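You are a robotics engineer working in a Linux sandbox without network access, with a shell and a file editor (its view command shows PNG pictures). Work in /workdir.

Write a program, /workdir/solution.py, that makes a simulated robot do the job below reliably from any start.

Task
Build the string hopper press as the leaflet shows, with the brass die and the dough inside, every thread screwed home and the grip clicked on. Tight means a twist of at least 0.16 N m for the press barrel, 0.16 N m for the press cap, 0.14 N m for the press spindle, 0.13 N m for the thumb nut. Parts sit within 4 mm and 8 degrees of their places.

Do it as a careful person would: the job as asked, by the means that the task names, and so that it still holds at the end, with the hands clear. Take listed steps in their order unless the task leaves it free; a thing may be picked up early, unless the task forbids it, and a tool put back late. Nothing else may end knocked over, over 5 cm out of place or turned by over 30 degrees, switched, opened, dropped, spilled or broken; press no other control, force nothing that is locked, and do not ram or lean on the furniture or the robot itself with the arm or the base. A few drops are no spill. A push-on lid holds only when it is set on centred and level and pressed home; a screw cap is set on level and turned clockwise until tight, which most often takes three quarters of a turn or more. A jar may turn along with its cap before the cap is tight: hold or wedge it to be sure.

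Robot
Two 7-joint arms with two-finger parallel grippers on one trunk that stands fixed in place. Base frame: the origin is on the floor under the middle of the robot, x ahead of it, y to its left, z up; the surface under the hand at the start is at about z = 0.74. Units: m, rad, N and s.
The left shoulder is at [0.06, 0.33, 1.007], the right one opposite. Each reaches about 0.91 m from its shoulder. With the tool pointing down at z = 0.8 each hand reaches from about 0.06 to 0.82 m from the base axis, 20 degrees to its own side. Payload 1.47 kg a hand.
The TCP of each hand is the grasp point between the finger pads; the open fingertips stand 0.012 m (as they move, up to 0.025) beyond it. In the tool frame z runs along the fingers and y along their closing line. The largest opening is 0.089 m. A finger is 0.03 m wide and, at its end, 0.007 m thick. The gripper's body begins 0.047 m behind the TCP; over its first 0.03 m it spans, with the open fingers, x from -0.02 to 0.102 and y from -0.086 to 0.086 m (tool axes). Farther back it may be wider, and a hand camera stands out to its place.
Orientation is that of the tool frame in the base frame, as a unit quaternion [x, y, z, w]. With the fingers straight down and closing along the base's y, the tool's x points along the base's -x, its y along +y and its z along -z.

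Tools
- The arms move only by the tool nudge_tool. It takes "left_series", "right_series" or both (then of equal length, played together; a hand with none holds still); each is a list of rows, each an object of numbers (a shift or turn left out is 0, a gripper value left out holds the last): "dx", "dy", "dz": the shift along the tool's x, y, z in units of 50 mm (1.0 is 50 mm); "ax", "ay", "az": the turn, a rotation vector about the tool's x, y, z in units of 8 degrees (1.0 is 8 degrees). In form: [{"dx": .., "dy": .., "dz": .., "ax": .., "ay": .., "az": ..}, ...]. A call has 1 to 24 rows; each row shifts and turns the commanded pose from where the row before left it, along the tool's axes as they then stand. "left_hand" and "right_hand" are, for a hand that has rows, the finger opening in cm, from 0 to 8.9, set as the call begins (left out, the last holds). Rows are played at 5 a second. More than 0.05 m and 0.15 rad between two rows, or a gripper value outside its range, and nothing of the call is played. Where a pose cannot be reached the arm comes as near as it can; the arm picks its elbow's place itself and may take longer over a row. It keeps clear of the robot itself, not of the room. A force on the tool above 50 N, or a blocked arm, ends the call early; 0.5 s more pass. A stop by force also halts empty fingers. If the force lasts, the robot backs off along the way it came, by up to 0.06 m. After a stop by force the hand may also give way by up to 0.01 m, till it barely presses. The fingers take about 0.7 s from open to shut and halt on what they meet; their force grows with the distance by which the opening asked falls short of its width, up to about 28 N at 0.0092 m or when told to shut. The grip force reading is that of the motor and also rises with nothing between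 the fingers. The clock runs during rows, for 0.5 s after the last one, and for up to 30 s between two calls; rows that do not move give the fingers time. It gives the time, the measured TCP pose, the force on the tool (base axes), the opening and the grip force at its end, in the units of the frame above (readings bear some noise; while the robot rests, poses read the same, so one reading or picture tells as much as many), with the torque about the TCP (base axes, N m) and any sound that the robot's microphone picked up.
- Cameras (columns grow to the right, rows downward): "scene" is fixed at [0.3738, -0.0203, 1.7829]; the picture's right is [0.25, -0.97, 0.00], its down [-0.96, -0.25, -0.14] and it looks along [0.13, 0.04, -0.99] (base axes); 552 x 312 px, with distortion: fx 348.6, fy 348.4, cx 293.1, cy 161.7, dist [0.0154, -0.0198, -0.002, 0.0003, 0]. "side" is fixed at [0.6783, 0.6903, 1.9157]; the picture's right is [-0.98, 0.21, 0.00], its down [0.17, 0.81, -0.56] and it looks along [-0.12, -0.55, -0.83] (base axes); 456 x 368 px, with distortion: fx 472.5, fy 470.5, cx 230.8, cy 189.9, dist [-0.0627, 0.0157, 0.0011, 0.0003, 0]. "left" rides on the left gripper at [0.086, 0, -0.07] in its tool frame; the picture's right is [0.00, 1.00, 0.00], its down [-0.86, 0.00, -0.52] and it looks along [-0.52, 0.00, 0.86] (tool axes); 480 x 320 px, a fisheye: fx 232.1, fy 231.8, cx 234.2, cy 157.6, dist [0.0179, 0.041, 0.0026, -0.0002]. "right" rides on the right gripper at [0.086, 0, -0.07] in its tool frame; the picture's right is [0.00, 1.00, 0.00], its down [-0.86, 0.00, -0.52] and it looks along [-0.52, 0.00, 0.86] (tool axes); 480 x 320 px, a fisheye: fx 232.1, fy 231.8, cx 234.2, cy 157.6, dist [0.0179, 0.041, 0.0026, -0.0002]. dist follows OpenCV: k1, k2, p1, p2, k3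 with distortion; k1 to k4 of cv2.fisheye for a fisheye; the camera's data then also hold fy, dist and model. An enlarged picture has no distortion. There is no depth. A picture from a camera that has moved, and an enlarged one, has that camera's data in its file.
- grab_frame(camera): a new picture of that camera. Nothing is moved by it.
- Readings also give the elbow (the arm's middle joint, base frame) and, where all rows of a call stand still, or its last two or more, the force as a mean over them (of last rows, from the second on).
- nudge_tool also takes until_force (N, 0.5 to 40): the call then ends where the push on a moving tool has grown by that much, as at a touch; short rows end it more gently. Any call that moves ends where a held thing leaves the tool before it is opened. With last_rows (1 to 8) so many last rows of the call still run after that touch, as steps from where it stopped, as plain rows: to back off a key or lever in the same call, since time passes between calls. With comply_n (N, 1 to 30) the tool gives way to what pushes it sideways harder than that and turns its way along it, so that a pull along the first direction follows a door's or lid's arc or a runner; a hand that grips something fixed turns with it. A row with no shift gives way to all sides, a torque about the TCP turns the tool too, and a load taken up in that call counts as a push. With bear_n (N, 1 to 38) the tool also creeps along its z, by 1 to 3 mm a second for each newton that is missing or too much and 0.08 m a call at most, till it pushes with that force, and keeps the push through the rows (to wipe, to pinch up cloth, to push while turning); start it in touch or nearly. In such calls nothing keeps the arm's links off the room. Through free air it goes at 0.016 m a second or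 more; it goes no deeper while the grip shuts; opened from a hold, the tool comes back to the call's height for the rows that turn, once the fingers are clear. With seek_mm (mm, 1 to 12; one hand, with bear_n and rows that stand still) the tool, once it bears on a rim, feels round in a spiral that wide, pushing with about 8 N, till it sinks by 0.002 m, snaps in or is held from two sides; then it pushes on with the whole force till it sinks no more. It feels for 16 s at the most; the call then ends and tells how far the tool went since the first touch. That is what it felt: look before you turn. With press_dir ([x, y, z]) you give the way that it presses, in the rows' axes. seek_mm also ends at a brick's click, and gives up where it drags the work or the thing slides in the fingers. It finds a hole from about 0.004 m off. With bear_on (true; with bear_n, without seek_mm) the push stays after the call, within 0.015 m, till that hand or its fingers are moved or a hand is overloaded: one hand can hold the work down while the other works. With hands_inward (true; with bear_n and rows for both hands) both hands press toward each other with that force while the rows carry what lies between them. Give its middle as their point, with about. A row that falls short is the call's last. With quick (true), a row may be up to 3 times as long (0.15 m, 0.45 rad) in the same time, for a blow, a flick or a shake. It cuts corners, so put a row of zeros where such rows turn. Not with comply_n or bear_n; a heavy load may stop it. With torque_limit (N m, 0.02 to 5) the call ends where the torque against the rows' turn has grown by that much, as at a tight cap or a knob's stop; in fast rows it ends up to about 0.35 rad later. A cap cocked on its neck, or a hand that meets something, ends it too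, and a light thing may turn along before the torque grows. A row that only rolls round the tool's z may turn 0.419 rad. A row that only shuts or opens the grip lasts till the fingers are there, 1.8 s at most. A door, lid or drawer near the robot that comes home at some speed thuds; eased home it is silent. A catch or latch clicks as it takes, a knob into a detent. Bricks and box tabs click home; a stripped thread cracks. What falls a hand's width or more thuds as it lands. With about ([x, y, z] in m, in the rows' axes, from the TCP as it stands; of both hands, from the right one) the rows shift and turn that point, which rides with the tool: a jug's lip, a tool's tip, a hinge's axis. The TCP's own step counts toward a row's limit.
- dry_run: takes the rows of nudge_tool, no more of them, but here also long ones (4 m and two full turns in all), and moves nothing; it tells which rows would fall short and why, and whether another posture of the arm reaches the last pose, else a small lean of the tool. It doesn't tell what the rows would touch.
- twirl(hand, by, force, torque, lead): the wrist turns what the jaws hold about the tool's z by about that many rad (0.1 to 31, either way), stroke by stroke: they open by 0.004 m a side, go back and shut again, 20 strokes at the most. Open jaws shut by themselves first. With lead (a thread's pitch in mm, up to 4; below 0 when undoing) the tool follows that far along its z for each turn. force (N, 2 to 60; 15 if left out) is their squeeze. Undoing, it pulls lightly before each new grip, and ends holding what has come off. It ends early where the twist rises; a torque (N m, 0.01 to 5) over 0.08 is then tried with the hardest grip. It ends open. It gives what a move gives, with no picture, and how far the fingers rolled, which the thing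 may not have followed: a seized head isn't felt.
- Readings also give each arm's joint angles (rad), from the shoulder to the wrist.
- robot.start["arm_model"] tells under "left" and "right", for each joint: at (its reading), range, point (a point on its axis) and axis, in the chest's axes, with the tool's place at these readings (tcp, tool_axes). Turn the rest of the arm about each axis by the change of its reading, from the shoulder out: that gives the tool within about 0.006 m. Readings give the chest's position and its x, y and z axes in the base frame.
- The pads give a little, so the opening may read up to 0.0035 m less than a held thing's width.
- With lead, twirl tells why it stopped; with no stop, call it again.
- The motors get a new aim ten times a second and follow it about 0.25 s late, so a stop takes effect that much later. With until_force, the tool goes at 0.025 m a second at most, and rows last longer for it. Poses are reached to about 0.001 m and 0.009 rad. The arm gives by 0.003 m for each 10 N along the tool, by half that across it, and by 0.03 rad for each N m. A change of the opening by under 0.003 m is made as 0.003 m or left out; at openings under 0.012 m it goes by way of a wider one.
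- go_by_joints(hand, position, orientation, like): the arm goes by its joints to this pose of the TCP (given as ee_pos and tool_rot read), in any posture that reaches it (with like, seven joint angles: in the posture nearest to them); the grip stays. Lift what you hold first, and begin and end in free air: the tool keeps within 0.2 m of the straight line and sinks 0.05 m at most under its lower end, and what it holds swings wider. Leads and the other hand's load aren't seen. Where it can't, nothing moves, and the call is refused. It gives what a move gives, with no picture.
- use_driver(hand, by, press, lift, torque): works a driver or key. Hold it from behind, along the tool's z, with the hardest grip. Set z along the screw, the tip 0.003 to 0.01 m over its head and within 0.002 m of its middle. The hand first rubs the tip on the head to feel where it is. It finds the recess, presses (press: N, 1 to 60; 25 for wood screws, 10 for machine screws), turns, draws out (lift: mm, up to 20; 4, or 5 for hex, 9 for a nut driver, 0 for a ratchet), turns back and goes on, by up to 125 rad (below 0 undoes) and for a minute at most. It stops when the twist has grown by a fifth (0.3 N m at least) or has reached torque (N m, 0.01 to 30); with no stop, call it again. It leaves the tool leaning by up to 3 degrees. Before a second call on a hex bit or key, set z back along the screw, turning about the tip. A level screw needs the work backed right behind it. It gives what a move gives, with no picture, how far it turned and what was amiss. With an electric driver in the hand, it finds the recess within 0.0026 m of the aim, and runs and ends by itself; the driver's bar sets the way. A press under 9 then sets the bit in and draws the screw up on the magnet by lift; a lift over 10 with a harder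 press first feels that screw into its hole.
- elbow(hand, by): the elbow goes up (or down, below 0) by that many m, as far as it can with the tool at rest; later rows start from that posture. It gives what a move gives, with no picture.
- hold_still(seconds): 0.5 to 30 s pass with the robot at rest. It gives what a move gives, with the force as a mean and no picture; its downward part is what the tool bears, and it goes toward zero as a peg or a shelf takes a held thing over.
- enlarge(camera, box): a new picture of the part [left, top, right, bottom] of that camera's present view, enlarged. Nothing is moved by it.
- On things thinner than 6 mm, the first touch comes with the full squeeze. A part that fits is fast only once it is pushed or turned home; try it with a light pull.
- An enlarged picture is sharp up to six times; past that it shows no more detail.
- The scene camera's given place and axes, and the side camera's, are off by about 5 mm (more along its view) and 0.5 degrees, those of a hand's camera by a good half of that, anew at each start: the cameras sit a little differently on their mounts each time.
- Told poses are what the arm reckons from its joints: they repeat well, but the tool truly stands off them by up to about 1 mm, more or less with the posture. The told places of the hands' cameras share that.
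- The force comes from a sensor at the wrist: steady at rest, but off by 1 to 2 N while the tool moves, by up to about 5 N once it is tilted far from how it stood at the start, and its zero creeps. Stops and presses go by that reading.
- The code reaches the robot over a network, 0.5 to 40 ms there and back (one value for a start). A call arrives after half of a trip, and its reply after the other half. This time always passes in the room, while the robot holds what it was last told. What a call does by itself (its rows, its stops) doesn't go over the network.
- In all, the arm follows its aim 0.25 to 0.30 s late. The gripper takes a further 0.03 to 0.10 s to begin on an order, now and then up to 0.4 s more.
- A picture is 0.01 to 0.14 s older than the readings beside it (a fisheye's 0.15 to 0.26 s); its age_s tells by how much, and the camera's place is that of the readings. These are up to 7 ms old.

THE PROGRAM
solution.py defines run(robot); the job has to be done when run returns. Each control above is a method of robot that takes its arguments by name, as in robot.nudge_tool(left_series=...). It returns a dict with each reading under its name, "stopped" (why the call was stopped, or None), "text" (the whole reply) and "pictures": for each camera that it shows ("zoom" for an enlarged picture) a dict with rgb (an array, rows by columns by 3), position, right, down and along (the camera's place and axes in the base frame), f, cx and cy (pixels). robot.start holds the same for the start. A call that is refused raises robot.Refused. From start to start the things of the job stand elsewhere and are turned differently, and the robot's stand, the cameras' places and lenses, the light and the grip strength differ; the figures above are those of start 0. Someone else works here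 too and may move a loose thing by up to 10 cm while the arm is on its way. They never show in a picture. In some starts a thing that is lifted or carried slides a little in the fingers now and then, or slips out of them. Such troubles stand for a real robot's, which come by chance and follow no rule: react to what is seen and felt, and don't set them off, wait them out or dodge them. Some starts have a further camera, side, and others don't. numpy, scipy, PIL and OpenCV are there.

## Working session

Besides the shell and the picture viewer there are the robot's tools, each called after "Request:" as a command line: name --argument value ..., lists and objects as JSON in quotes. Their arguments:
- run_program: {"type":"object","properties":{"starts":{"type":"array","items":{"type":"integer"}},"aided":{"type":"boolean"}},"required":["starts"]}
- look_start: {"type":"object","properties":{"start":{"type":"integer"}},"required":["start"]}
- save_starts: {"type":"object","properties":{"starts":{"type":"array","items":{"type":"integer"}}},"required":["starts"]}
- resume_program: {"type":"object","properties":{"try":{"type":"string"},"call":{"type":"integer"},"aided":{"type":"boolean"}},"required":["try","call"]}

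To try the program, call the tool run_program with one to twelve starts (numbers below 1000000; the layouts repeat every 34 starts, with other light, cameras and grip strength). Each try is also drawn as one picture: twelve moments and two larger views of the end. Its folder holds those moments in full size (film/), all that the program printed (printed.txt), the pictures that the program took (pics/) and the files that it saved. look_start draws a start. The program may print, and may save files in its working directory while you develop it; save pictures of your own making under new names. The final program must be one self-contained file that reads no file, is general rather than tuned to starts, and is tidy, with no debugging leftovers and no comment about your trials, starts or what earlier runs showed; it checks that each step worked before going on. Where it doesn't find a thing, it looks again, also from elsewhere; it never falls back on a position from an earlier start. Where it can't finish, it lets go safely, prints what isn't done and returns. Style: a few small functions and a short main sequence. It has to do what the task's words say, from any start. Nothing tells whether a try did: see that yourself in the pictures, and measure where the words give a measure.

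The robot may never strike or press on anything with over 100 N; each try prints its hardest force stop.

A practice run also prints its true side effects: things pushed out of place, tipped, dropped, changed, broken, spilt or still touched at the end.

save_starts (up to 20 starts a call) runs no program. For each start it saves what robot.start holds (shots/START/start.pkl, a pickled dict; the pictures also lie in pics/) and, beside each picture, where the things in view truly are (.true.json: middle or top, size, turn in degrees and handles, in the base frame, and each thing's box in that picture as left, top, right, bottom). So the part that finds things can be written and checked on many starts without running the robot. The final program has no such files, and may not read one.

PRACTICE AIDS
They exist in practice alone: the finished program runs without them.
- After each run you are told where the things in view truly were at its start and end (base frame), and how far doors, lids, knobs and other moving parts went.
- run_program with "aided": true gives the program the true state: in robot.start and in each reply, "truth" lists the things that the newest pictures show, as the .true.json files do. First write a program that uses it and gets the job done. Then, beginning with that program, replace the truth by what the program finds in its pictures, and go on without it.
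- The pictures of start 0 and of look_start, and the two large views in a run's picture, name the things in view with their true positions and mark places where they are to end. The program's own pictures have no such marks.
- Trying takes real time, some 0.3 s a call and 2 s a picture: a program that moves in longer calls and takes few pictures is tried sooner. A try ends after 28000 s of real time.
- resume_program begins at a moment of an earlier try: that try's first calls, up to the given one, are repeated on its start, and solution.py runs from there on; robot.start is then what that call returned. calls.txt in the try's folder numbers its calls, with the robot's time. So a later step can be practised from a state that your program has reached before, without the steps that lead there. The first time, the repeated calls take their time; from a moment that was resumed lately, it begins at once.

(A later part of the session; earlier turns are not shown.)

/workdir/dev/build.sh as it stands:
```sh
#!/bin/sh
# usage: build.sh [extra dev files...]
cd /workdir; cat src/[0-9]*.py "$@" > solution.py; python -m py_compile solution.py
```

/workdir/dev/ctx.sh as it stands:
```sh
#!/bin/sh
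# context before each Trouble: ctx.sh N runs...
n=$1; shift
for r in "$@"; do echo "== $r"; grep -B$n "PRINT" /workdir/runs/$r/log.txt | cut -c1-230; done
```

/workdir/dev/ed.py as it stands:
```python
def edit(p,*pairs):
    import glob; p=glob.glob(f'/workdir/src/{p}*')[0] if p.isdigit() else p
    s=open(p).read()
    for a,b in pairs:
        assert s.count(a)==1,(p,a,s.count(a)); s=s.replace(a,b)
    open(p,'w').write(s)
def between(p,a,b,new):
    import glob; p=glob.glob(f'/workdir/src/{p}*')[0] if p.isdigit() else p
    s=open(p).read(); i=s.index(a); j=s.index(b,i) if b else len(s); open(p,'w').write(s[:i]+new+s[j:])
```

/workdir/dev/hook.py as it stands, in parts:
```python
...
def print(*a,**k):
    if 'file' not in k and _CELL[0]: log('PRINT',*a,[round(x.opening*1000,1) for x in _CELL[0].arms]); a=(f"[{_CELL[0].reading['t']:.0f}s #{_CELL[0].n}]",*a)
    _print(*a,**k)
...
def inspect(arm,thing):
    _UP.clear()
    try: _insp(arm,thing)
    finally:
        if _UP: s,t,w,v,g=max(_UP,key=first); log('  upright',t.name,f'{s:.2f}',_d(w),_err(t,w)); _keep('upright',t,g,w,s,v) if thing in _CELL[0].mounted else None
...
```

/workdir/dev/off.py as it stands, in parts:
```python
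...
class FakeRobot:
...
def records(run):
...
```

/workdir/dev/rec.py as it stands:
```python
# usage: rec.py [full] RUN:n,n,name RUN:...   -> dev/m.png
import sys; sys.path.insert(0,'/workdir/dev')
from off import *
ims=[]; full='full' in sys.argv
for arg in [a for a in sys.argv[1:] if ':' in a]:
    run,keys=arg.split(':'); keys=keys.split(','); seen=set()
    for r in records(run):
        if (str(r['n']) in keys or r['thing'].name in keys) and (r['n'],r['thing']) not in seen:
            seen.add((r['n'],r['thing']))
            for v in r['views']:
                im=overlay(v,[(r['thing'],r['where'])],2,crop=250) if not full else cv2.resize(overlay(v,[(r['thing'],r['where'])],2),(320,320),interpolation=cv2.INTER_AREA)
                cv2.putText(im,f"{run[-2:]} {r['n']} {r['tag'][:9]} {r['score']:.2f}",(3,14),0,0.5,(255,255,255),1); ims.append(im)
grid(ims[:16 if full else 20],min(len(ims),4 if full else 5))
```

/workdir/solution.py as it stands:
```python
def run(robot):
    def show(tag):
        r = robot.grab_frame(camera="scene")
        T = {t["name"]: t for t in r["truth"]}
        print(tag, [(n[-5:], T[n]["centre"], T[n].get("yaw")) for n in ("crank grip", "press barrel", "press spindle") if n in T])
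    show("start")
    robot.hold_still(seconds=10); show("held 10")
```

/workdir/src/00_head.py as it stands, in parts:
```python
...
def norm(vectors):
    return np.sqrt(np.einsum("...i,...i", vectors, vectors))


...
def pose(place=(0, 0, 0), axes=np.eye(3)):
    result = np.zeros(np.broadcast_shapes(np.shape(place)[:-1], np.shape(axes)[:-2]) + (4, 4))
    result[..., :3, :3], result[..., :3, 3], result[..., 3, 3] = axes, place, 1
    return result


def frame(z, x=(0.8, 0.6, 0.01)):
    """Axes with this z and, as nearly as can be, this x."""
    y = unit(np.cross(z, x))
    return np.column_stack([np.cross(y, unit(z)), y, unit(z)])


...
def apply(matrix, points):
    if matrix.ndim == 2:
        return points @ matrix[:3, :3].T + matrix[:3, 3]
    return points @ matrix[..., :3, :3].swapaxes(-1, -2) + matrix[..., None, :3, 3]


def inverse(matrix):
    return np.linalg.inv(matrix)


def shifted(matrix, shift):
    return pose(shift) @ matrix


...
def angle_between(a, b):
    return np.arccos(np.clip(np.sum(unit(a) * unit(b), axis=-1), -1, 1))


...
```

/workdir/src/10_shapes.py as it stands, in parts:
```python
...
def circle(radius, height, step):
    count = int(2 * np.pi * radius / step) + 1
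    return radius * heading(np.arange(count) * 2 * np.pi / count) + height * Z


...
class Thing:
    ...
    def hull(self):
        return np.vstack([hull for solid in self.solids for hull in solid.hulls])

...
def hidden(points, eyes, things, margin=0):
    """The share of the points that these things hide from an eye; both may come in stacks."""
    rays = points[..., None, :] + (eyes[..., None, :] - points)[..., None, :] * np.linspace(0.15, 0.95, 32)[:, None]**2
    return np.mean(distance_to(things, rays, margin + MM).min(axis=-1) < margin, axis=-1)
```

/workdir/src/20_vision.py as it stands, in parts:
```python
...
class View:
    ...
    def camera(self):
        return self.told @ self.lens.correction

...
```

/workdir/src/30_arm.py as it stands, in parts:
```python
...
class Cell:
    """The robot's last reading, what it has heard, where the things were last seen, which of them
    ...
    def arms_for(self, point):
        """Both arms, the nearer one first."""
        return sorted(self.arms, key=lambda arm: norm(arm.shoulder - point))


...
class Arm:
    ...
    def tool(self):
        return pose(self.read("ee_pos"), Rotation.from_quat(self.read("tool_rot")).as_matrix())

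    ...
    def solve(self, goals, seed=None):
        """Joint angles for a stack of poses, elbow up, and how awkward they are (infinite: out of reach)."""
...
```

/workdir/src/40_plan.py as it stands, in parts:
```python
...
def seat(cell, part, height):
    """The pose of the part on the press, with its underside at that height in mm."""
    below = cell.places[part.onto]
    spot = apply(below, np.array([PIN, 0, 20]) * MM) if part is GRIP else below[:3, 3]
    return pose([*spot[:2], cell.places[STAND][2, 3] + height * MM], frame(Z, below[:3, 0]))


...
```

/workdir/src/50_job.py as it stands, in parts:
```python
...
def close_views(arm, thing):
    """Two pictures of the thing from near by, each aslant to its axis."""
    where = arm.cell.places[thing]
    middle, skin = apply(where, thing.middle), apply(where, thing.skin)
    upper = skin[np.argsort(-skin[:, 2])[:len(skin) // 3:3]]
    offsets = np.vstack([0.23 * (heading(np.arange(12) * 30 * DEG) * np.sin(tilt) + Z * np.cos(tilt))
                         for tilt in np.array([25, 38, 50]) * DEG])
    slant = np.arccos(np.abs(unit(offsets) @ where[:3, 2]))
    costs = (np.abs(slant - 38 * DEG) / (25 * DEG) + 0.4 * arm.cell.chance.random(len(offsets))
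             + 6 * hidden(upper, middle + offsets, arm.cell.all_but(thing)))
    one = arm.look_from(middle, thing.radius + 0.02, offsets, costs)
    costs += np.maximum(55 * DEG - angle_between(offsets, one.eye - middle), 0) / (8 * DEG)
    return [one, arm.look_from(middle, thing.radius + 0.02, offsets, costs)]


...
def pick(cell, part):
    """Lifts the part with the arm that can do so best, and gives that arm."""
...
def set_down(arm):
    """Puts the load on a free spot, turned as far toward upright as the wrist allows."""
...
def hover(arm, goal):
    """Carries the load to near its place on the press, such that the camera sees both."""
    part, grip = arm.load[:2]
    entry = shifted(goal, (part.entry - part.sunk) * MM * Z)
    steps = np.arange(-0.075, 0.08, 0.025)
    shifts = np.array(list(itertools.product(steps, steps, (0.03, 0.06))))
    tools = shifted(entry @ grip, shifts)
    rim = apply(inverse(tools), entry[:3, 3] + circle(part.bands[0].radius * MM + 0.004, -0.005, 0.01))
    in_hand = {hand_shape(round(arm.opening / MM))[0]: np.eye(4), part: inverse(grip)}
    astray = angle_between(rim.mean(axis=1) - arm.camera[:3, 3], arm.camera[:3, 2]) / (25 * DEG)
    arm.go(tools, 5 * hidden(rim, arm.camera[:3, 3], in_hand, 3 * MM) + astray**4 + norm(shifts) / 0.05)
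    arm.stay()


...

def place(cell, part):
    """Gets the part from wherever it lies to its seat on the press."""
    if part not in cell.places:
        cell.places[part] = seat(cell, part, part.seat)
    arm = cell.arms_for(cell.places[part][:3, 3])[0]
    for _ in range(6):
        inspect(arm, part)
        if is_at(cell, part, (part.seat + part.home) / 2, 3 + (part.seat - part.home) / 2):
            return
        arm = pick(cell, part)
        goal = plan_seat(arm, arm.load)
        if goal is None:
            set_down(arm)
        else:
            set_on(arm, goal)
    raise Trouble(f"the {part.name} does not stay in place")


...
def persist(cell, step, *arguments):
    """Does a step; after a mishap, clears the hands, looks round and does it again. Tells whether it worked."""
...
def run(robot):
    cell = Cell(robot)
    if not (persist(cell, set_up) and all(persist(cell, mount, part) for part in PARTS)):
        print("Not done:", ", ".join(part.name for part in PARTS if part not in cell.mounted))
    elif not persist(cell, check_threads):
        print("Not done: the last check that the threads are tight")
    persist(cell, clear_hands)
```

Request:
resume_program --try "031_start18" --call 46 --aided true

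```text
start 18: the program ran to its end; ended at 85 s after 3 calls; force stops 0; side effects: none; picture: runs/034_start18/film.png
truly, at the start (base frame, m): press stand middle [0.663, 0.103, 0.796], turned -90.0 degrees; brass die middle [0.564, 0.266, 0.757], turned 121.0 degrees; rice dough roll middle [0.756, 0.385, 0.772], turned -47.0 degrees; press piston middle [0.665, 0.264, 0.76], turned -111.0 degrees; press crank middle [0.544, -0.097, 0.762], turned -22.0 degrees; press barrel middle [0.768, 0.249, 0.777], turned 83.0 degrees; press cap middle [0.647, -0.045, 0.767], turned -62.0 degrees; press spindle middle [0.779, 0.026, 0.762], turned 145.0 degrees; thumb nut middle [0.758, -0.212, 0.749], turned -36.0 degrees; crank grip middle [0.806, -0.151, 0.761], turned -138.0 degrees; steel star die middle [0.573, 0.338, 0.757], turned 90.0 degrees; beech board middle [0.663, 0.103, 0.757], turned -90.0 degrees
truly, at the end (base frame, m): press stand middle [0.663, 0.103, 0.796], turned -90.0 degrees; brass die middle [0.564, 0.266, 0.757], turned 121.0 degrees; rice dough roll middle [0.756, 0.385, 0.772], turned -47.0 degrees; press piston middle [0.665, 0.264, 0.76], turned -111.0 degrees; press crank middle [0.544, -0.097, 0.762], turned -22.0 degrees; press barrel middle [0.768, 0.249, 0.777], turned 83.0 degrees; press cap middle [0.647, -0.045, 0.767], turned -62.0 degrees; press spindle middle [0.779, 0.026, 0.762], turned 145.0 degrees; thumb nut middle [0.758, -0.212, 0.749], turned -36.0 degrees; crank grip middle [0.806, -0.151, 0.761], turned -138.0 degrees; beech board middle [0.663, 0.103, 0.757], turned -90.0 degrees; string hopper press leaflet middle [0.933, 0.103, 0.873], turned -90.0 degrees; steel star die middle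 [0.573, 0.338, 0.757], turned 90.0 degrees
start [(' grip', [0.806, -0.151, 0.761], -138.0), ('arrel', [0.768, 0.249, 0.777], 83.0), ('indle', [0.779, 0.026, 0.762], 145.0)]
held 10 [(' grip', [0.806, -0.151, 0.761], -138.0), ('arrel', [0.768, 0.249, 0.777], 83.0), ('indle', [0.779, 0.026, 0.762], 145.0)]
```

```bash
cd /workdir && export OMP_NUM_THREADS=1 OPENBLAS_NUM_THREADS=1; python - <<'EOF'
import sys; sys.path.insert(0,'dev')
from ed import *
edit('50',('''def place(cell, part):''','''def secure(cell):
    """Takes what lies on its round side away from the board's far edge: at a jog it would roll out of reach."""
    for part in (GRIP, DOUGH, BARREL):
        where = cell.places.get(part)
        if where is not None and abs(where[2, 2]) < 0.5:
            middle = apply(inverse(cell.places[BOARD]) @ where, part.middle)
            if abs(middle[0] - BOARD.hull[:, 0].max()) < 0.015:
                inspect(cell.arms_for(where[:3, 3])[0], part)
                set_down(pick(cell, part))


def place(cell, part):'''),
('''    if not (persist(cell, set_up) and all(persist(cell, mount, part) for part in PARTS)):
''','''    ready = persist(cell, set_up)
    if ready:
        persist(cell, secure)
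    if not (ready and all(persist(cell, mount, part) for part in PARTS)):
'''))
EOF
sh dev/build.sh dev/hook.py; python dev/rec.py full 031_start20:134,114; grep -h "measure_press" runs/03[01]*/log.txt | sed 's/.*measure_press //' | awk '{n=$1; s=$2; if ($1=="brass") s=$3; a[n]=a[n]" "s} END {for (k in a) print k,a[k]}'; grep -h "fit approach" runs/03[01]*/log.txt | sed 's/.*approach //' | awk '{n=$1; s=$2; if ($1=="brass"||$1=="thumb") s=$3; if (s<0.62) a[n]=a[n]" "s} END {for (k in a) print "approach",k,a[k]}'
```

```text
spindle  0.78 0.56 0.74 0.45 0.68 0.59 0.83 0.54 0.84 0.46 0.69 0.58 0.80 0.72 0.70 0.58 0.74 0.50 0.77 0.51 0.82 0.43 0.74 0.61 0.74 0.63 0.77 0.59
barrel  0.96 0.90 0.90 0.91 0.86 0.92 0.99 0.93 0.93 0.93 0.89 0.95 0.95 0.87 0.98 1.06 1.00 0.93 0.87 0.88 0.94 0.88 0.91 0.87 0.98 0.87 0.89 1.00 0.88 0.92 1.00 0.93 0.90 0.98 0.89 0.93 0.91 1.04 0.97 0.96 0.85 0.94
stand  1.40 1.13 1.22 1.21 1.26 1.17 1.18 1.29 1.36 1.07 1.44 1.37 1.19 1.33
cap  0.88 0.92 0.89 0.86 1.00 0.94 1.06 0.91 0.89 0.94 0.89 0.86 0.93 0.91 0.98 0.92
crank  1.01 0.86 0.93 0.91 0.80 0.96 0.95 0.63 0.87 0.73 0.89 0.68 0.64
brass  0.85 0.63 0.89 0.75 0.72 0.64 0.83 0.80 0.72 0.65 0.71 0.65 0.78 0.20 0.72 0.76
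approach spindle  0.59 0.53 0.54 0.60 0.52 0.58 0.50 0.56 0.50 0.55 0.43 0.55
approach cap  -0.15
approach dough  -0.11 -0.06
approach thumb  0.61 0.61 0.55 0.59 0.60 0.60 -0.04 0.61 0.57 0.60 0.61 0.57 0.57 0.58 0.61 0.58 0.57 0.60 0.57 0.56 0.57 0.59 0.59 0.60
approach brass  0.02
approach grip  0.48 0.32 0.59 0.59 0.45 0.48 0.52 0.49 0.50 0.59 0.53
```

View /workdir/dev/m.png

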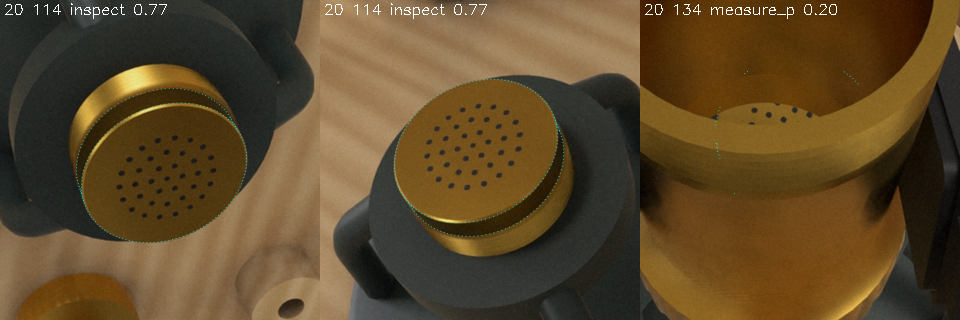

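```bash
cd /workdir && export OMP_NUM_THREADS=1 OPENBLAS_NUM_THREADS=1; cat > dev/t9.py <<'EOF'
import sys; sys.path.insert(0,'/workdir/dev')
from off import *
cell=Cell(FakeRobot(20)); arm=cell.arms[0]
for run in sorted(glob.glob('/workdir/runs/03[01]_start*')):
  for r in records(run.split('/')[-1]):
    if r['tag']!='measure_load' or r['thing'] is not BARREL: continue
    v=r['views'][0]; part=r['thing']; tool=v.hand[1]; grip=inverse(r['where'])@tool; cell.places=dict(r['places']); cell.places.pop(part,None)
    entry=pose(seat(cell,part,part.entry)[:3,3],frame(Z,r['where'][:3,0])); out=[]
    for rng,w,a in ((0.08,5,25),(0.105,8,30)):
        steps=np.arange(-(rng-0.005),rng,0.025)
        shifts=np.array(list(itertools.product(steps,steps,(0.03,0.06))))
        tools=shifted(entry@grip,shifts)
        rim=apply(inverse(tools),entry[:3,3]+circle(part.bands[0].radius*MM+0.004,-0.005,0.01))
        in_hand={v.hand[0]:np.eye(4),part:inverse(grip)}
        ang=angle_between(rim.mean(axis=1)-arm.camera[:3,3],arm.camera[:3,2]); h=hidden(rim,arm.camera[:3,3],in_hand,3*MM)
        c=w*h+(ang/(a*DEG))**4+norm(shifts)/0.05+arm.solve(tools)[1]; k=c.argmin()
        out.append(f"shift {(shifts[k]*1000).round()} hidden {h[k]:.2f} ang {ang[k]/DEG:.0f} cost {c[k]:.1f}")
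    print(run[-7:],f"lean {angle_between(tool[:3,2],-Z)/DEG:.0f}",*out,sep=' | ')
EOF
timeout 500 python dev/t9.py
```

```text
start12 | lean 60 | shift [ 0.  0. 30.] hidden 0.61 ang 19 cost 4.1 | shift [-100.   25.   30.] hidden 0.22 ang 28 cost 4.8
start22 | lean 75 | shift [-25.  75.  30.] hidden 0.72 ang 21 cost 6.0 | shift [-75. 100.  30.] hidden 0.00 ang 35 cost 4.6
start25 | lean 15 | shift [-50. -25.  30.] hidden 0.00 ang 14 cost 1.5 | shift [-50. -25.  30.] hidden 0.00 ang 14 cost 1.4
start28 | lean 60 | shift [25.  0. 30.] hidden 0.44 ang 25 cost 4.2 | shift [-100.   75.   30.] hidden 0.00 ang 29 cost 3.6
start30 | lean 60 | shift [ 0.  0. 30.] hidden 0.61 ang 21 cost 4.2 | shift [-100. -100.   30.] hidden 0.00 ang 11 cost 3.1
start30 | lean 60 | shift [ 0.  0. 30.] hidden 0.61 ang 21 cost 4.2 | shift [-100. -100.   30.] hidden 0.00 ang 11 cost 3.1
start32 | lean 60 | shift [  0. -25.  30.] hidden 0.44 ang 26 cost 4.2 | shift [-100.   75.   30.] hidden 0.00 ang 26 cost 3.3
start33 | lean 75 | shift [-50.  75.  30.] hidden 0.67 ang 21 cost 5.9 | shift [-100.  100.   30.] hidden 0.00 ang 30 cost 4.0
start13 | lean 0 | shift [-50.   0.  30.] hidden 0.00 ang 18 cost 1.5 | shift [-50.   0.  30.] hidden 0.00 ang 18 cost 1.4
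start14 | lean 75 | shift [ 0.  0. 30.] hidden 0.78 ang 23 cost 5.3 | shift [-100.   75.   30.] hidden 0.00 ang 29 cost 3.6
start15 | lean 60 | shift [ 0.  0. 30.] hidden 0.67 ang 19 cost 4.4 | shift [-75. 100.  30.] hidden 0.00 ang 25 cost 3.2
start18 | lean 75 | shift [ 0.  0. 30.] hidden 0.72 ang 25 cost 5.3 | shift [-100.    0.   30.] hidden 0.44 ang 25 cost 6.3
start19 | lean 0 | shift [  0. -50.  30.] hidden 0.00 ang 18 cost 1.6 | shift [  0. -50.  30.] hidden 0.00 ang 18 cost 1.4
start20 | lean 75 | shift [25. 25. 30.] hidden 1.00 ang 18 cost 6.4 | shift [-75. 100.  30.] hidden 0.11 ang 32 cost 5.0
start20 | lean 0 | shift [-50.   0.  30.] hidden 0.00 ang 18 cost 1.5 | shift [-50.   0.  30.] hidden 0.00 ang 18 cost 1.4
start23 | lean 0 | shift [ 0. 50. 30.] hidden 0.00 ang 19 cost 1.6 | shift [ 0. 50. 30.] hidden 0.00 ang 19 cost 1.4
```

```bash
cd /workdir && python - <<'EOF'
import sys; sys.path.insert(0,'dev')
from ed import *
edit('50',('steps = np.arange(-0.075, 0.08, 0.025)','steps = np.linspace(-0.1, 0.1, 9)'),('/ (25 * DEG)\n    arm.go(tools, 5 * hidden','/ (29 * DEG)\n    arm.go(tools, 7 * hidden'))
EOF
sh dev/build.sh dev/hook.py
```

```text
(no output)
```

Request:
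run_program --starts '[18,26,27,29,43,41,51]' --aided true

```text
start 18: the program ran to its end; ended at 1416 s after 601 calls; force stops 0; side effects: none; picture: runs/035_start18/film.png
truly, at the start (base frame, m): press stand middle [0.663, 0.103, 0.796], turned -90.0 degrees; brass die middle [0.564, 0.266, 0.757], turned 121.0 degrees; rice dough roll middle [0.756, 0.385, 0.772], turned -47.0 degrees; press piston middle [0.665, 0.264, 0.76], turned -111.0 degrees; press crank middle [0.544, -0.097, 0.762], turned -22.0 degrees; press barrel middle [0.768, 0.249, 0.777], turned 83.0 degrees; press cap middle [0.647, -0.045, 0.767], turned -62.0 degrees; press spindle middle [0.779, 0.026, 0.762], turned 145.0 degrees; thumb nut middle [0.758, -0.212, 0.749], turned -36.0 degrees; crank grip middle [0.806, -0.151, 0.761], turned -138.0 degrees; steel star die middle [0.573, 0.338, 0.757], turned 90.0 degrees; beech board middle [0.663, 0.103, 0.757], turned -90.0 degrees
truly, at the end (base frame, m): press stand middle [0.585, 0.059, 0.796], turned -90.0 degrees; brass die middle [0.584, 0.058, 0.843], turned 110.0 degrees; rice dough roll middle [0.585, 0.057, 0.872], turned -42.0 degrees; press piston middle [0.586, 0.059, 0.904], turned -111.0 degrees; press crank middle [0.559, 0.047, 0.979], turned -156.0 degrees; press barrel middle [0.585, 0.059, 0.873], turned -100.0 degrees; press cap middle [0.585, 0.059, 0.92], turned -60.0 degrees; press spindle middle [0.585, 0.059, 0.953], turned 116.0 degrees; thumb nut middle [0.585, 0.059, 0.988], turned 78.0 degrees; crank grip middle [0.532, 0.035, 0.992], turned -169.0 degrees
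[101s #55] Trouble: the grip is not where it was
[661s #308] Trouble: the spindle is not where it was
[1249s #506] Trouble: the crank is not where it was

start 26: the program ran to its end; ended at 1234 s after 497 calls; force stops 0; side effects: none; picture: runs/035_start26/film.png
truly, at the start (base frame, m): press stand middle [0.612, 0.025, 0.796], turned -90.0 degrees; brass die middle [0.481, 0.191, 0.757], turned 24.0 degrees; rice dough roll middle [0.61, 0.264, 0.772], turned 32.0 degrees; press piston middle [0.727, 0.061, 0.76], turned -180.0 degrees; press crank middle [0.603, -0.317, 0.752], turned -110.0 degrees; press barrel middle [0.684, 0.181, 0.777], turned 54.0 degrees; press cap middle [0.602, -0.115, 0.767], turned 90.0 degrees; press spindle middle [0.691, -0.161, 0.762], turned -37.0 degrees; thumb nut middle [0.553, -0.273, 0.759], turned 96.0 degrees; crank grip middle [0.536, -0.145, 0.761], turned -128.0 degrees
truly, at the end (base frame, m): press stand middle [0.601, 0.021, 0.796], turned -90.0 degrees; brass die middle [0.601, 0.021, 0.843], turned 54.0 degrees; rice dough roll middle [0.599, 0.022, 0.872], turned 31.0 degrees; press piston middle [0.601, 0.021, 0.904], turned 151.0 degrees; press crank middle [0.576, 0.007, 0.979], turned -150.0 degrees; press barrel middle [0.601, 0.021, 0.873], turned -172.0 degrees; press cap middle [0.601, 0.021, 0.92], turned 74.0 degrees; press spindle middle [0.601, 0.021, 0.953], turned 121.0 degrees; thumb nut middle [0.601, 0.021, 0.988], turned 117.0 degrees; crank grip middle [0.551, -0.008, 0.992], turned -75.0 degrees
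[606s #266] Trouble: stopped in row 5 (right hand): the held thing left the tool; the commanded pose is now the measured one
[888s #374] Trouble: stopped in row 5 (right hand): the held thing left the tool; the commanded pose is now the measured one

start 27: the program ran to its end; ended at 1229 s after 481 calls; force stops 0; side effects: none; picture: runs/035_start27/film.png
truly, at the start (base frame, m): press stand middle [0.613, 0.003, 0.796], turned -90.0 degrees; brass die middle [0.506, 0.17, 0.757], turned 104.0 degrees; rice dough roll middle [0.689, 0.292, 0.772], turned -145.0 degrees; press piston middle [0.608, 0.143, 0.76], turned 90.0 degrees; press crank middle [0.599, -0.233, 0.762], turned -42.0 degrees; press barrel middle [0.736, 0.15, 0.777], turned 170.0 degrees; press cap middle [0.603, -0.137, 0.767], turned 90.0 degrees; press spindle middle [0.742, -0.039, 0.762], turned 176.0 degrees; thumb nut middle [0.699, -0.334, 0.749], turned -31.0 degrees; crank grip middle [0.735, -0.217, 0.761], turned 96.0 degrees; steel star die middle [0.523, 0.238, 0.757], turned 90.0 degrees; beech board middle [0.613, 0.003, 0.757], turned -90.0 degrees
truly, at the end (base frame, m): press stand middle [0.613, 0.003, 0.796], turned -90.0 degrees; brass die middle [0.612, 0.003, 0.843], turned 136.0 degrees; rice dough roll middle [0.614, 0.003, 0.872], turned -179.0 degrees; press piston middle [0.614, 0.003, 0.904], turned 95.0 degrees; press crank middle [0.585, 0.006, 0.979], turned 173.0 degrees; press barrel middle [0.613, 0.003, 0.873], turned 109.0 degrees; press cap middle [0.613, 0.003, 0.92], turned 101.0 degrees; press spindle middle [0.613, 0.003, 0.953], turned 84.0 degrees; thumb nut middle [0.613, 0.003, 0.988], turned -47.0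 degrees; crank grip middle [0.555, 0.01, 0.992], turned 131.0 degrees
[315s #139] Trouble: the fingers missed the dough

start 29: the program ran to its end; ended at 1265 s after 547 calls; force stops 0; side effects: none; picture: runs/035_start29/film.png
truly, at the start (base frame, m): press stand middle [0.663, 0.053, 0.796], turned -90.0 degrees; brass die middle [0.573, 0.188, 0.757], turned 90.0 degrees; rice dough roll middle [0.749, 0.28, 0.772], turned -17.0 degrees; press piston middle [0.787, 0.079, 0.76], turned 83.0 degrees; press crank middle [0.598, -0.266, 0.752], turned 18.0 degrees; press barrel middle [0.778, 0.187, 0.777], turned -136.0 degrees; press cap middle [0.64, -0.119, 0.767], turned -169.0 degrees; press spindle middle [0.804, 0.026, 0.761], turned 1.0 degrees; thumb nut middle [0.519, -0.112, 0.759], turned 113.0 degrees; crank grip middle [0.746, -0.209, 0.761], turned -27.0 degrees; steel star die middle [0.573, 0.288, 0.757], turned 90.0 degrees; beech board middle [0.663, 0.053, 0.757], turned -90.0 degrees
truly, at the end (base frame, m): press stand middle [0.607, 0.018, 0.796], turned -89.0 degrees; brass die middle [0.607, 0.017, 0.843], turned 87.0 degrees; rice dough roll middle [0.606, 0.019, 0.872], turned -55.0 degrees; press piston middle [0.608, 0.018, 0.904], turned 30.0 degrees; press crank middle [0.584, 0.034, 0.979], turned 143.0 degrees; press barrel middle [0.607, 0.018, 0.873], turned 72.0 degrees; press cap middle [0.607, 0.018, 0.92], turned -175.0 degrees; press spindle middle [0.607, 0.018, 0.953], turned -126.0 degrees; thumb nut middle [0.607, 0.018, 0.988], turned 90.0 degrees; crank grip middle [0.561, 0.052, 0.992], turned 124.0 degrees
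[109s #68] Trouble: the brass die is not where it was
[812s #365] Trouble: no free way for the right arm
[846s #382] Trouble: no free way for the right arm
[870s #397] Trouble: no free way for the right arm
[896s #416] Trouble: no free way for the right arm

start 43: the program ran to its end; ended at 1295 s after 648 calls; force stops 0; side effects: none; picture: runs/035_start43/film.png
truly, at the start (base frame, m): press stand middle [0.663, 0.003, 0.796], turned -90.0 degrees; brass die middle [0.586, 0.133, 0.757], turned -80.0 degrees; rice dough roll middle [0.719, 0.357, 0.76], turned 1.0 degrees; press piston middle [0.791, 0.037, 0.76], turned -41.0 degrees; press crank middle [0.645, -0.227, 0.762], turned 87.0 degrees; press barrel middle [0.742, 0.196, 0.777], turned -60.0 degrees; press cap middle [0.683, -0.123, 0.767], turned 96.0 degrees; press spindle middle [0.795, -0.081, 0.762], turned -175.0 degrees; thumb nut middle [0.566, -0.261, 0.759], turned 168.0 degrees; crank grip middle [0.802, -0.23, 0.761], turned -115.0 degrees; steel star die middle [0.573, 0.238, 0.757], turned 90.0 degrees; beech board middle [0.663, 0.003, 0.757], turned -90.0 degrees
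truly, at the end (base frame, m): press stand middle [0.626, -0.01, 0.796], turned -90.0 degrees; brass die middle [0.627, -0.01, 0.843], turned -117.0 degrees; rice dough roll middle [0.625, -0.011, 0.872], turned 63.0 degrees; press piston middle [0.626, -0.009, 0.904], turned -64.0 degrees; press crank middle [0.597, -0.012, 0.977], turned -175.0 degrees; press barrel middle [0.626, -0.01, 0.873], turned 77.0 degrees; press cap middle [0.626, -0.01, 0.92], turned 108.0 degrees; press spindle middle [0.626, -0.01, 0.953], turned 95.0 degrees; thumb nut middle [0.626, -0.01, 0.994], turned -164.0 degrees; crank grip middle [0.461, -0.107, 0.751], turned -51.0 degrees
[903s #380] Trouble: stopped (right hand): the held thing left the tool; the commanded pose is now the measured one
[1034s #459] Trouble: the thumb nut is out of reach
[1059s #478] Trouble: the thumb nut is out of reach
[1082s #495] Trouble: the thumb nut is out of reach
[1106s #512] Trouble: the thumb nut is out of reach
[1132s #529] Trouble: the thumb nut is out of reach
[1156s #546] Trouble: the thumb nut is out of reach
[1176s #563] Trouble: the thumb nut is out of reach
[1198s #580] Trouble: the thumb nut is out of reach
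[1221s #597] Trouble: the thumb nut is out of reach
[1245s #614] Trouble: the thumb nut is out of reach
[1268s #631] Trouble: the thumb nut is out of reach
[1295s #648] Trouble: the thumb nut is out of reach
[1295s #648] Not done: thumb nut, grip

start 41: the program ran to its end; ended at 1265 s after 528 calls; force stops 0; side effects: none; picture: runs/035_start41/film.png
truly, at the start (base frame, m): press stand middle [0.688, 0.049, 0.796], turned 85.0 degrees; brass die middle [0.58, 0.238, 0.757], turned -90.0 degrees; rice dough roll middle [0.722, 0.353, 0.772], turned 45.0 degrees; press piston middle [0.653, 0.178, 0.76], turned 160.0 degrees; press crank middle [0.506, 0.232, 0.759], turned 58.0 degrees; press barrel middle [0.751, 0.209, 0.792], turned 89.0 degrees; press cap middle [0.673, -0.092, 0.767], turned 24.0 degrees; press spindle middle [0.799, -0.081, 0.761], turned 6.0 degrees; thumb nut middle [0.61, -0.262, 0.749], turned 166.0 degrees; crank grip middle [0.737, -0.279, 0.751], turned 96.0 degrees; beech board middle [0.663, 0.07, 0.757], turned -91.0 degrees; steel star die middle [0.578, 0.307, 0.757], turned 89.0 degrees
truly, at the end (base frame, m): press stand middle [0.61, 0.018, 0.796], turned 90.0 degrees; brass die middle [0.609, 0.017, 0.843], turned -121.0 degrees; rice dough roll middle [0.609, 0.017, 0.872], turned 35.0 degrees; press piston middle [0.61, 0.018, 0.904], turned 120.0 degrees; press crank middle [0.584, 0.008, 0.979], turned -161.0 degrees; press barrel middle [0.61, 0.018, 0.873], turned 58.0 degrees; press cap middle [0.61, 0.018, 0.92], turned 27.0 degrees; press spindle middle [0.61, 0.018, 0.953], turned -70.0 degrees; thumb nut middle [0.61, 0.018, 0.988], turned -102.0 degrees; crank grip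 middle [0.556, -0.002, 0.992], turned 97.0 degrees
[89s #52] Trouble: stopped in row 13 (left hand): the held thing left the tool; the commanded pose is now the measured one
[390s #182] Trouble: the dough is not where it was

start 51: the program ran to its end; ended at 1150 s after 468 calls; force stops 0; side effects: none; picture: runs/035_start51/film.png
truly, at the start (base frame, m): press stand middle [0.713, -0.047, 0.796], turned -90.0 degrees; brass die middle [0.579, 0.094, 0.757], turned 34.0 degrees; rice dough roll middle [0.741, 0.303, 0.76], turned 3.0 degrees; press piston middle [0.736, 0.128, 0.76], turned -97.0 degrees; press crank middle [0.633, -0.296, 0.762], turned 72.0 degrees; press barrel middle [0.837, -0.054, 0.777], turned -138.0 degrees; press cap middle [0.713, -0.207, 0.767], turned -61.0 degrees; press spindle middle [0.857, 0.008, 0.76], turned -75.0 degrees; thumb nut middle [0.683, -0.278, 0.759], turned -35.0 degrees; crank grip middle [0.677, -0.376, 0.751], turned -133.0 degrees; steel star die middle [0.623, 0.188, 0.757], turned 90.0 degrees
truly, at the end (base frame, m): press stand middle [0.634, -0.041, 0.796], turned -92.0 degrees; brass die middle [0.635, -0.042, 0.843], turned -14.0 degrees; rice dough roll middle [0.636, -0.042, 0.872], turned -52.0 degrees; press piston middle [0.635, -0.041, 0.904], turned -69.0 degrees; press crank middle [0.606, -0.037, 0.979], turned 172.0 degrees; press barrel middle [0.634, -0.041, 0.873], turned 120.0 degrees; press cap middle [0.634, -0.041, 0.92], turned -52.0 degrees; press spindle middle [0.634, -0.041, 0.953], turned 172.0 degrees; thumb nut middle [0.634, -0.041, 0.988], turned -51.0 degrees; crank grip middle [0.577, -0.033, 0.992], turned -174.0 degrees
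```

```bash
cd /workdir; sed -n '3,14p' runs/035_start43/log.txt | cut -c1-200; grep -n "plan_hold.*stand\|seen stand" runs/035_start43/log.txt | cut -c1-160;  sh dev/ctx.sh 5 035_start18 | cut -c1-220; sed -n '/#350/,/#440/p' runs/035_start29/log.txt | cut -c1-200 | head -40;  sh dev/ctx.sh 4 035_start41 | cut -c1-220
```

```text
[54s #42] recognise s die 0.79 [ 3.9  0.5 10.4]; arrel 0.93 [ 0.  -0.   2.9]; dough 0.96 [-0.8 -1.   2.6]; iston 1.04 [-1.   0.8  1.7]; cap 1.08 [ 0.1  1.1 -2. ]; indle 0.78 [ 0.8  0.9 -0.5]; crank 1.
[92s #53] recognise s die 0.88 [-0.2  0.1  0.7]; indle 0.74 [ 0.8  0.6 -1.7]; b nut 0.25 [76.3  6.6 -1.4]; r die 0.93  FOUND ['star die', 'brass die', 'spindle'] cpu 13
[113s #60] recognise indle 0.79 [ 0.2  0.3 -0.6]; b nut 0.88 [-0.7  1.  -1.3]; r die 0.93  FOUND ['star die', 'thumb nut', 'spindle'] cpu 11
[131s #66]   seen grip [0.6, 0.69, 0.38, 0.4, 0.41, 0.21, 0.6, 0.68, 0.68, 0.69, 0.47, 0.47, 0.47] [ 793.8 -246.1  760.7] tilt 87.4 yaw 155 moved [-0.3 -0.7  1.1] ERR [-1.  -0.7  0.5]
[131s #66] plan_hold right grip cost 11.7 w 22/34 lean 18 slant 105 tip [-0.1 -2.8 22.4] cpu 5
[141s #67] plan_hold left grip none cpu 4
[150s #71]   fit approach grip 0.65 moved [-0.2 -0.2  0. ] turned [-0.   0.  -0.1] ERR [-1.2 -0.9  0.5]
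[154s #74] grasp right w 22.7 f 28.2 cpu 0
[156s #75] set_down right
[156s #75] plan_rest right [ 460.1 -126.   748.5] tilt 69.8 yaw -179 cpu 1
[166s #80] mount brass die
[168s #81] plan_hold left stand cost 1.9 w 49/61 lean 0 slant 0 tip [-0.  0. 81.] cpu 2
14:[168s #81] plan_hold left stand cost 1.9 w 49/61 lean 0 slant 0 tip [-0.  0. 81.] cpu 2
17:[192s #98]   seen stand [1.02] [625.8  -9.3 749.9] tilt 0.0 yaw -1 moved [ 6.6  7.  -0.1] ERR [-0.2  0.7 -0.1]
== 035_start18
[51s #42] recognise s die 0.94 [-0.6 -0.8  1.1]; arrel 0.85 [ 0.2 -2.2 -0.7]; dough 0.89 [-0.5  0.4  0.5]; iston 1.02 [-0.7 -0.3  0.9]; cap 0.89 [ 0.3  0.2 -2.5]; indle 0.80 [-0.8 -0.4  2.2]; crank 0.94 [-0.6 -0.4 -0.8];
[83s #50]   seen grip [0.7, 0.62, 0.62, 0.54, 0.44, 0.7, 0.62, 0.69, 0.69, 0.69, 0.49, 0.49, 0.49] [ 791.8 -163.1  759.7] tilt 87.1 yaw 132 moved [-0.8  0.  -0.8] ERR [-1.6 -0.7 -0.4]
[83s #50] plan_hold right grip cost 11.9 w 22/34 lean 18 slant 105 tip [ 0.2 -2.8 22.4] cpu 6
[94s #51] plan_hold left grip none cpu 3
[101s #55]   fit approach grip 0.02 moved [-1.4  0.4  0. ] turned [ 0. -0.  0.] ERR [ 56.  -55.3  -0.4]
[101s #55] PRINT Trouble: the grip is not where it was [88.8, 34.4]
--
[641s #294] plan_seat left None cpu 0
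[641s #294] set_down left
[641s #294] plan_rest left [438.6 182.1 745.4] tilt 79.9 yaw 13 cpu 1
[650s #299]   stop nudge_tool stopped in row 4 (left hand): the force on the tool changed 
[661s #308]   seen spindle [0.18, 0.33, 0.26, -0.05, 0.35, 0.25, 0.11, 0.23, 0.31, 0.27, 0.07, 0.24, 0.21, 0.31, 0.35, 0.26] [378.2 118.  747.5] tilt 84.9 yaw 139 moved [-17.2  -3.6  -1.6] ERR [-10.3 -11.6  -1.2]
[661s #308] PRINT Trouble: the spindle is not where it was [88.4, 88.0]
--
[1230s #492]    ['fingers rolled: 0.017', 'stopped: the twist at the wrist rose to the torque asked for']
[1237s #499]   seen thumb nut [0.68, 0.47] [584.8  58.6 979.2] tilt 0.5 yaw 153 moved [ 0.1 -0.3 -0.2] ERR [-0.2 -0.3  0.1]
[1237s #499]   upright thumb nut 0.68 [584.8  58.7 979.1] tilt 0.0 yaw 154 ERR [-0.2 -0.3  0.1]
[1237s #499] mount grip
[1249s #506]   upright crank 0.34 [584.8  58.8 969.2] tilt 0.0 yaw -160 ERR [-1.   2.1  1.7]
[1249s #506] PRINT Trouble: the crank is not where it was [88.0, 87.6]
== 035_start41
[54s #42] plan_hold left stand cost 1.8 w 49/61 lean 0 slant 0 tip [-0. -0. 81.] cpu 1
[77s #46]   fit approach stand 1.09 moved [-0.2 -0.1 -0.1] turned [-0.   0.1  0. ] ERR [-0.7 -0.6 -0.6]
[81s #49] grasp left w 48.8 f 27.1 cpu 0
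[85s #50]   stop nudge_tool stopped in row 13 (left hand): the held thing left the tool; the commanded pose is now the measured one
[89s #52] PRINT Trouble: stopped in row 13 (left hand): the held thing left the tool; the commanded pose is now the measured one [61.2, 88.7]
--
[378s #177]   seen dough [0.43, 0.23, 0.24, 0.38, 0.1, 0.11, 0.38, 0.44, 0.45, 0.45, 0.02, 0.03, 0.16] [718.6 352.2 750.5] tilt 0.2 yaw 47 moved [-0.8 -1.4 -5.2] ERR [69.5 47.2  0.5]
[378s #177] plan_hold left dough cost 0.8 w 40/52 lean 0 slant 0 tip [-0.  0. 22.] cpu 4
[378s #177] plan_seat left [609.5  17.  894.6] tilt 0.0 yaw 116 cpu 0
[390s #182]   fit approach dough -0.02 moved [-0.4 -1.2  0. ] turned [ 0. -0.  0.] ERR [69.1 46.   0.5]
[390s #182] PRINT Trouble: the dough is not where it was [51.2, 88.7]
```

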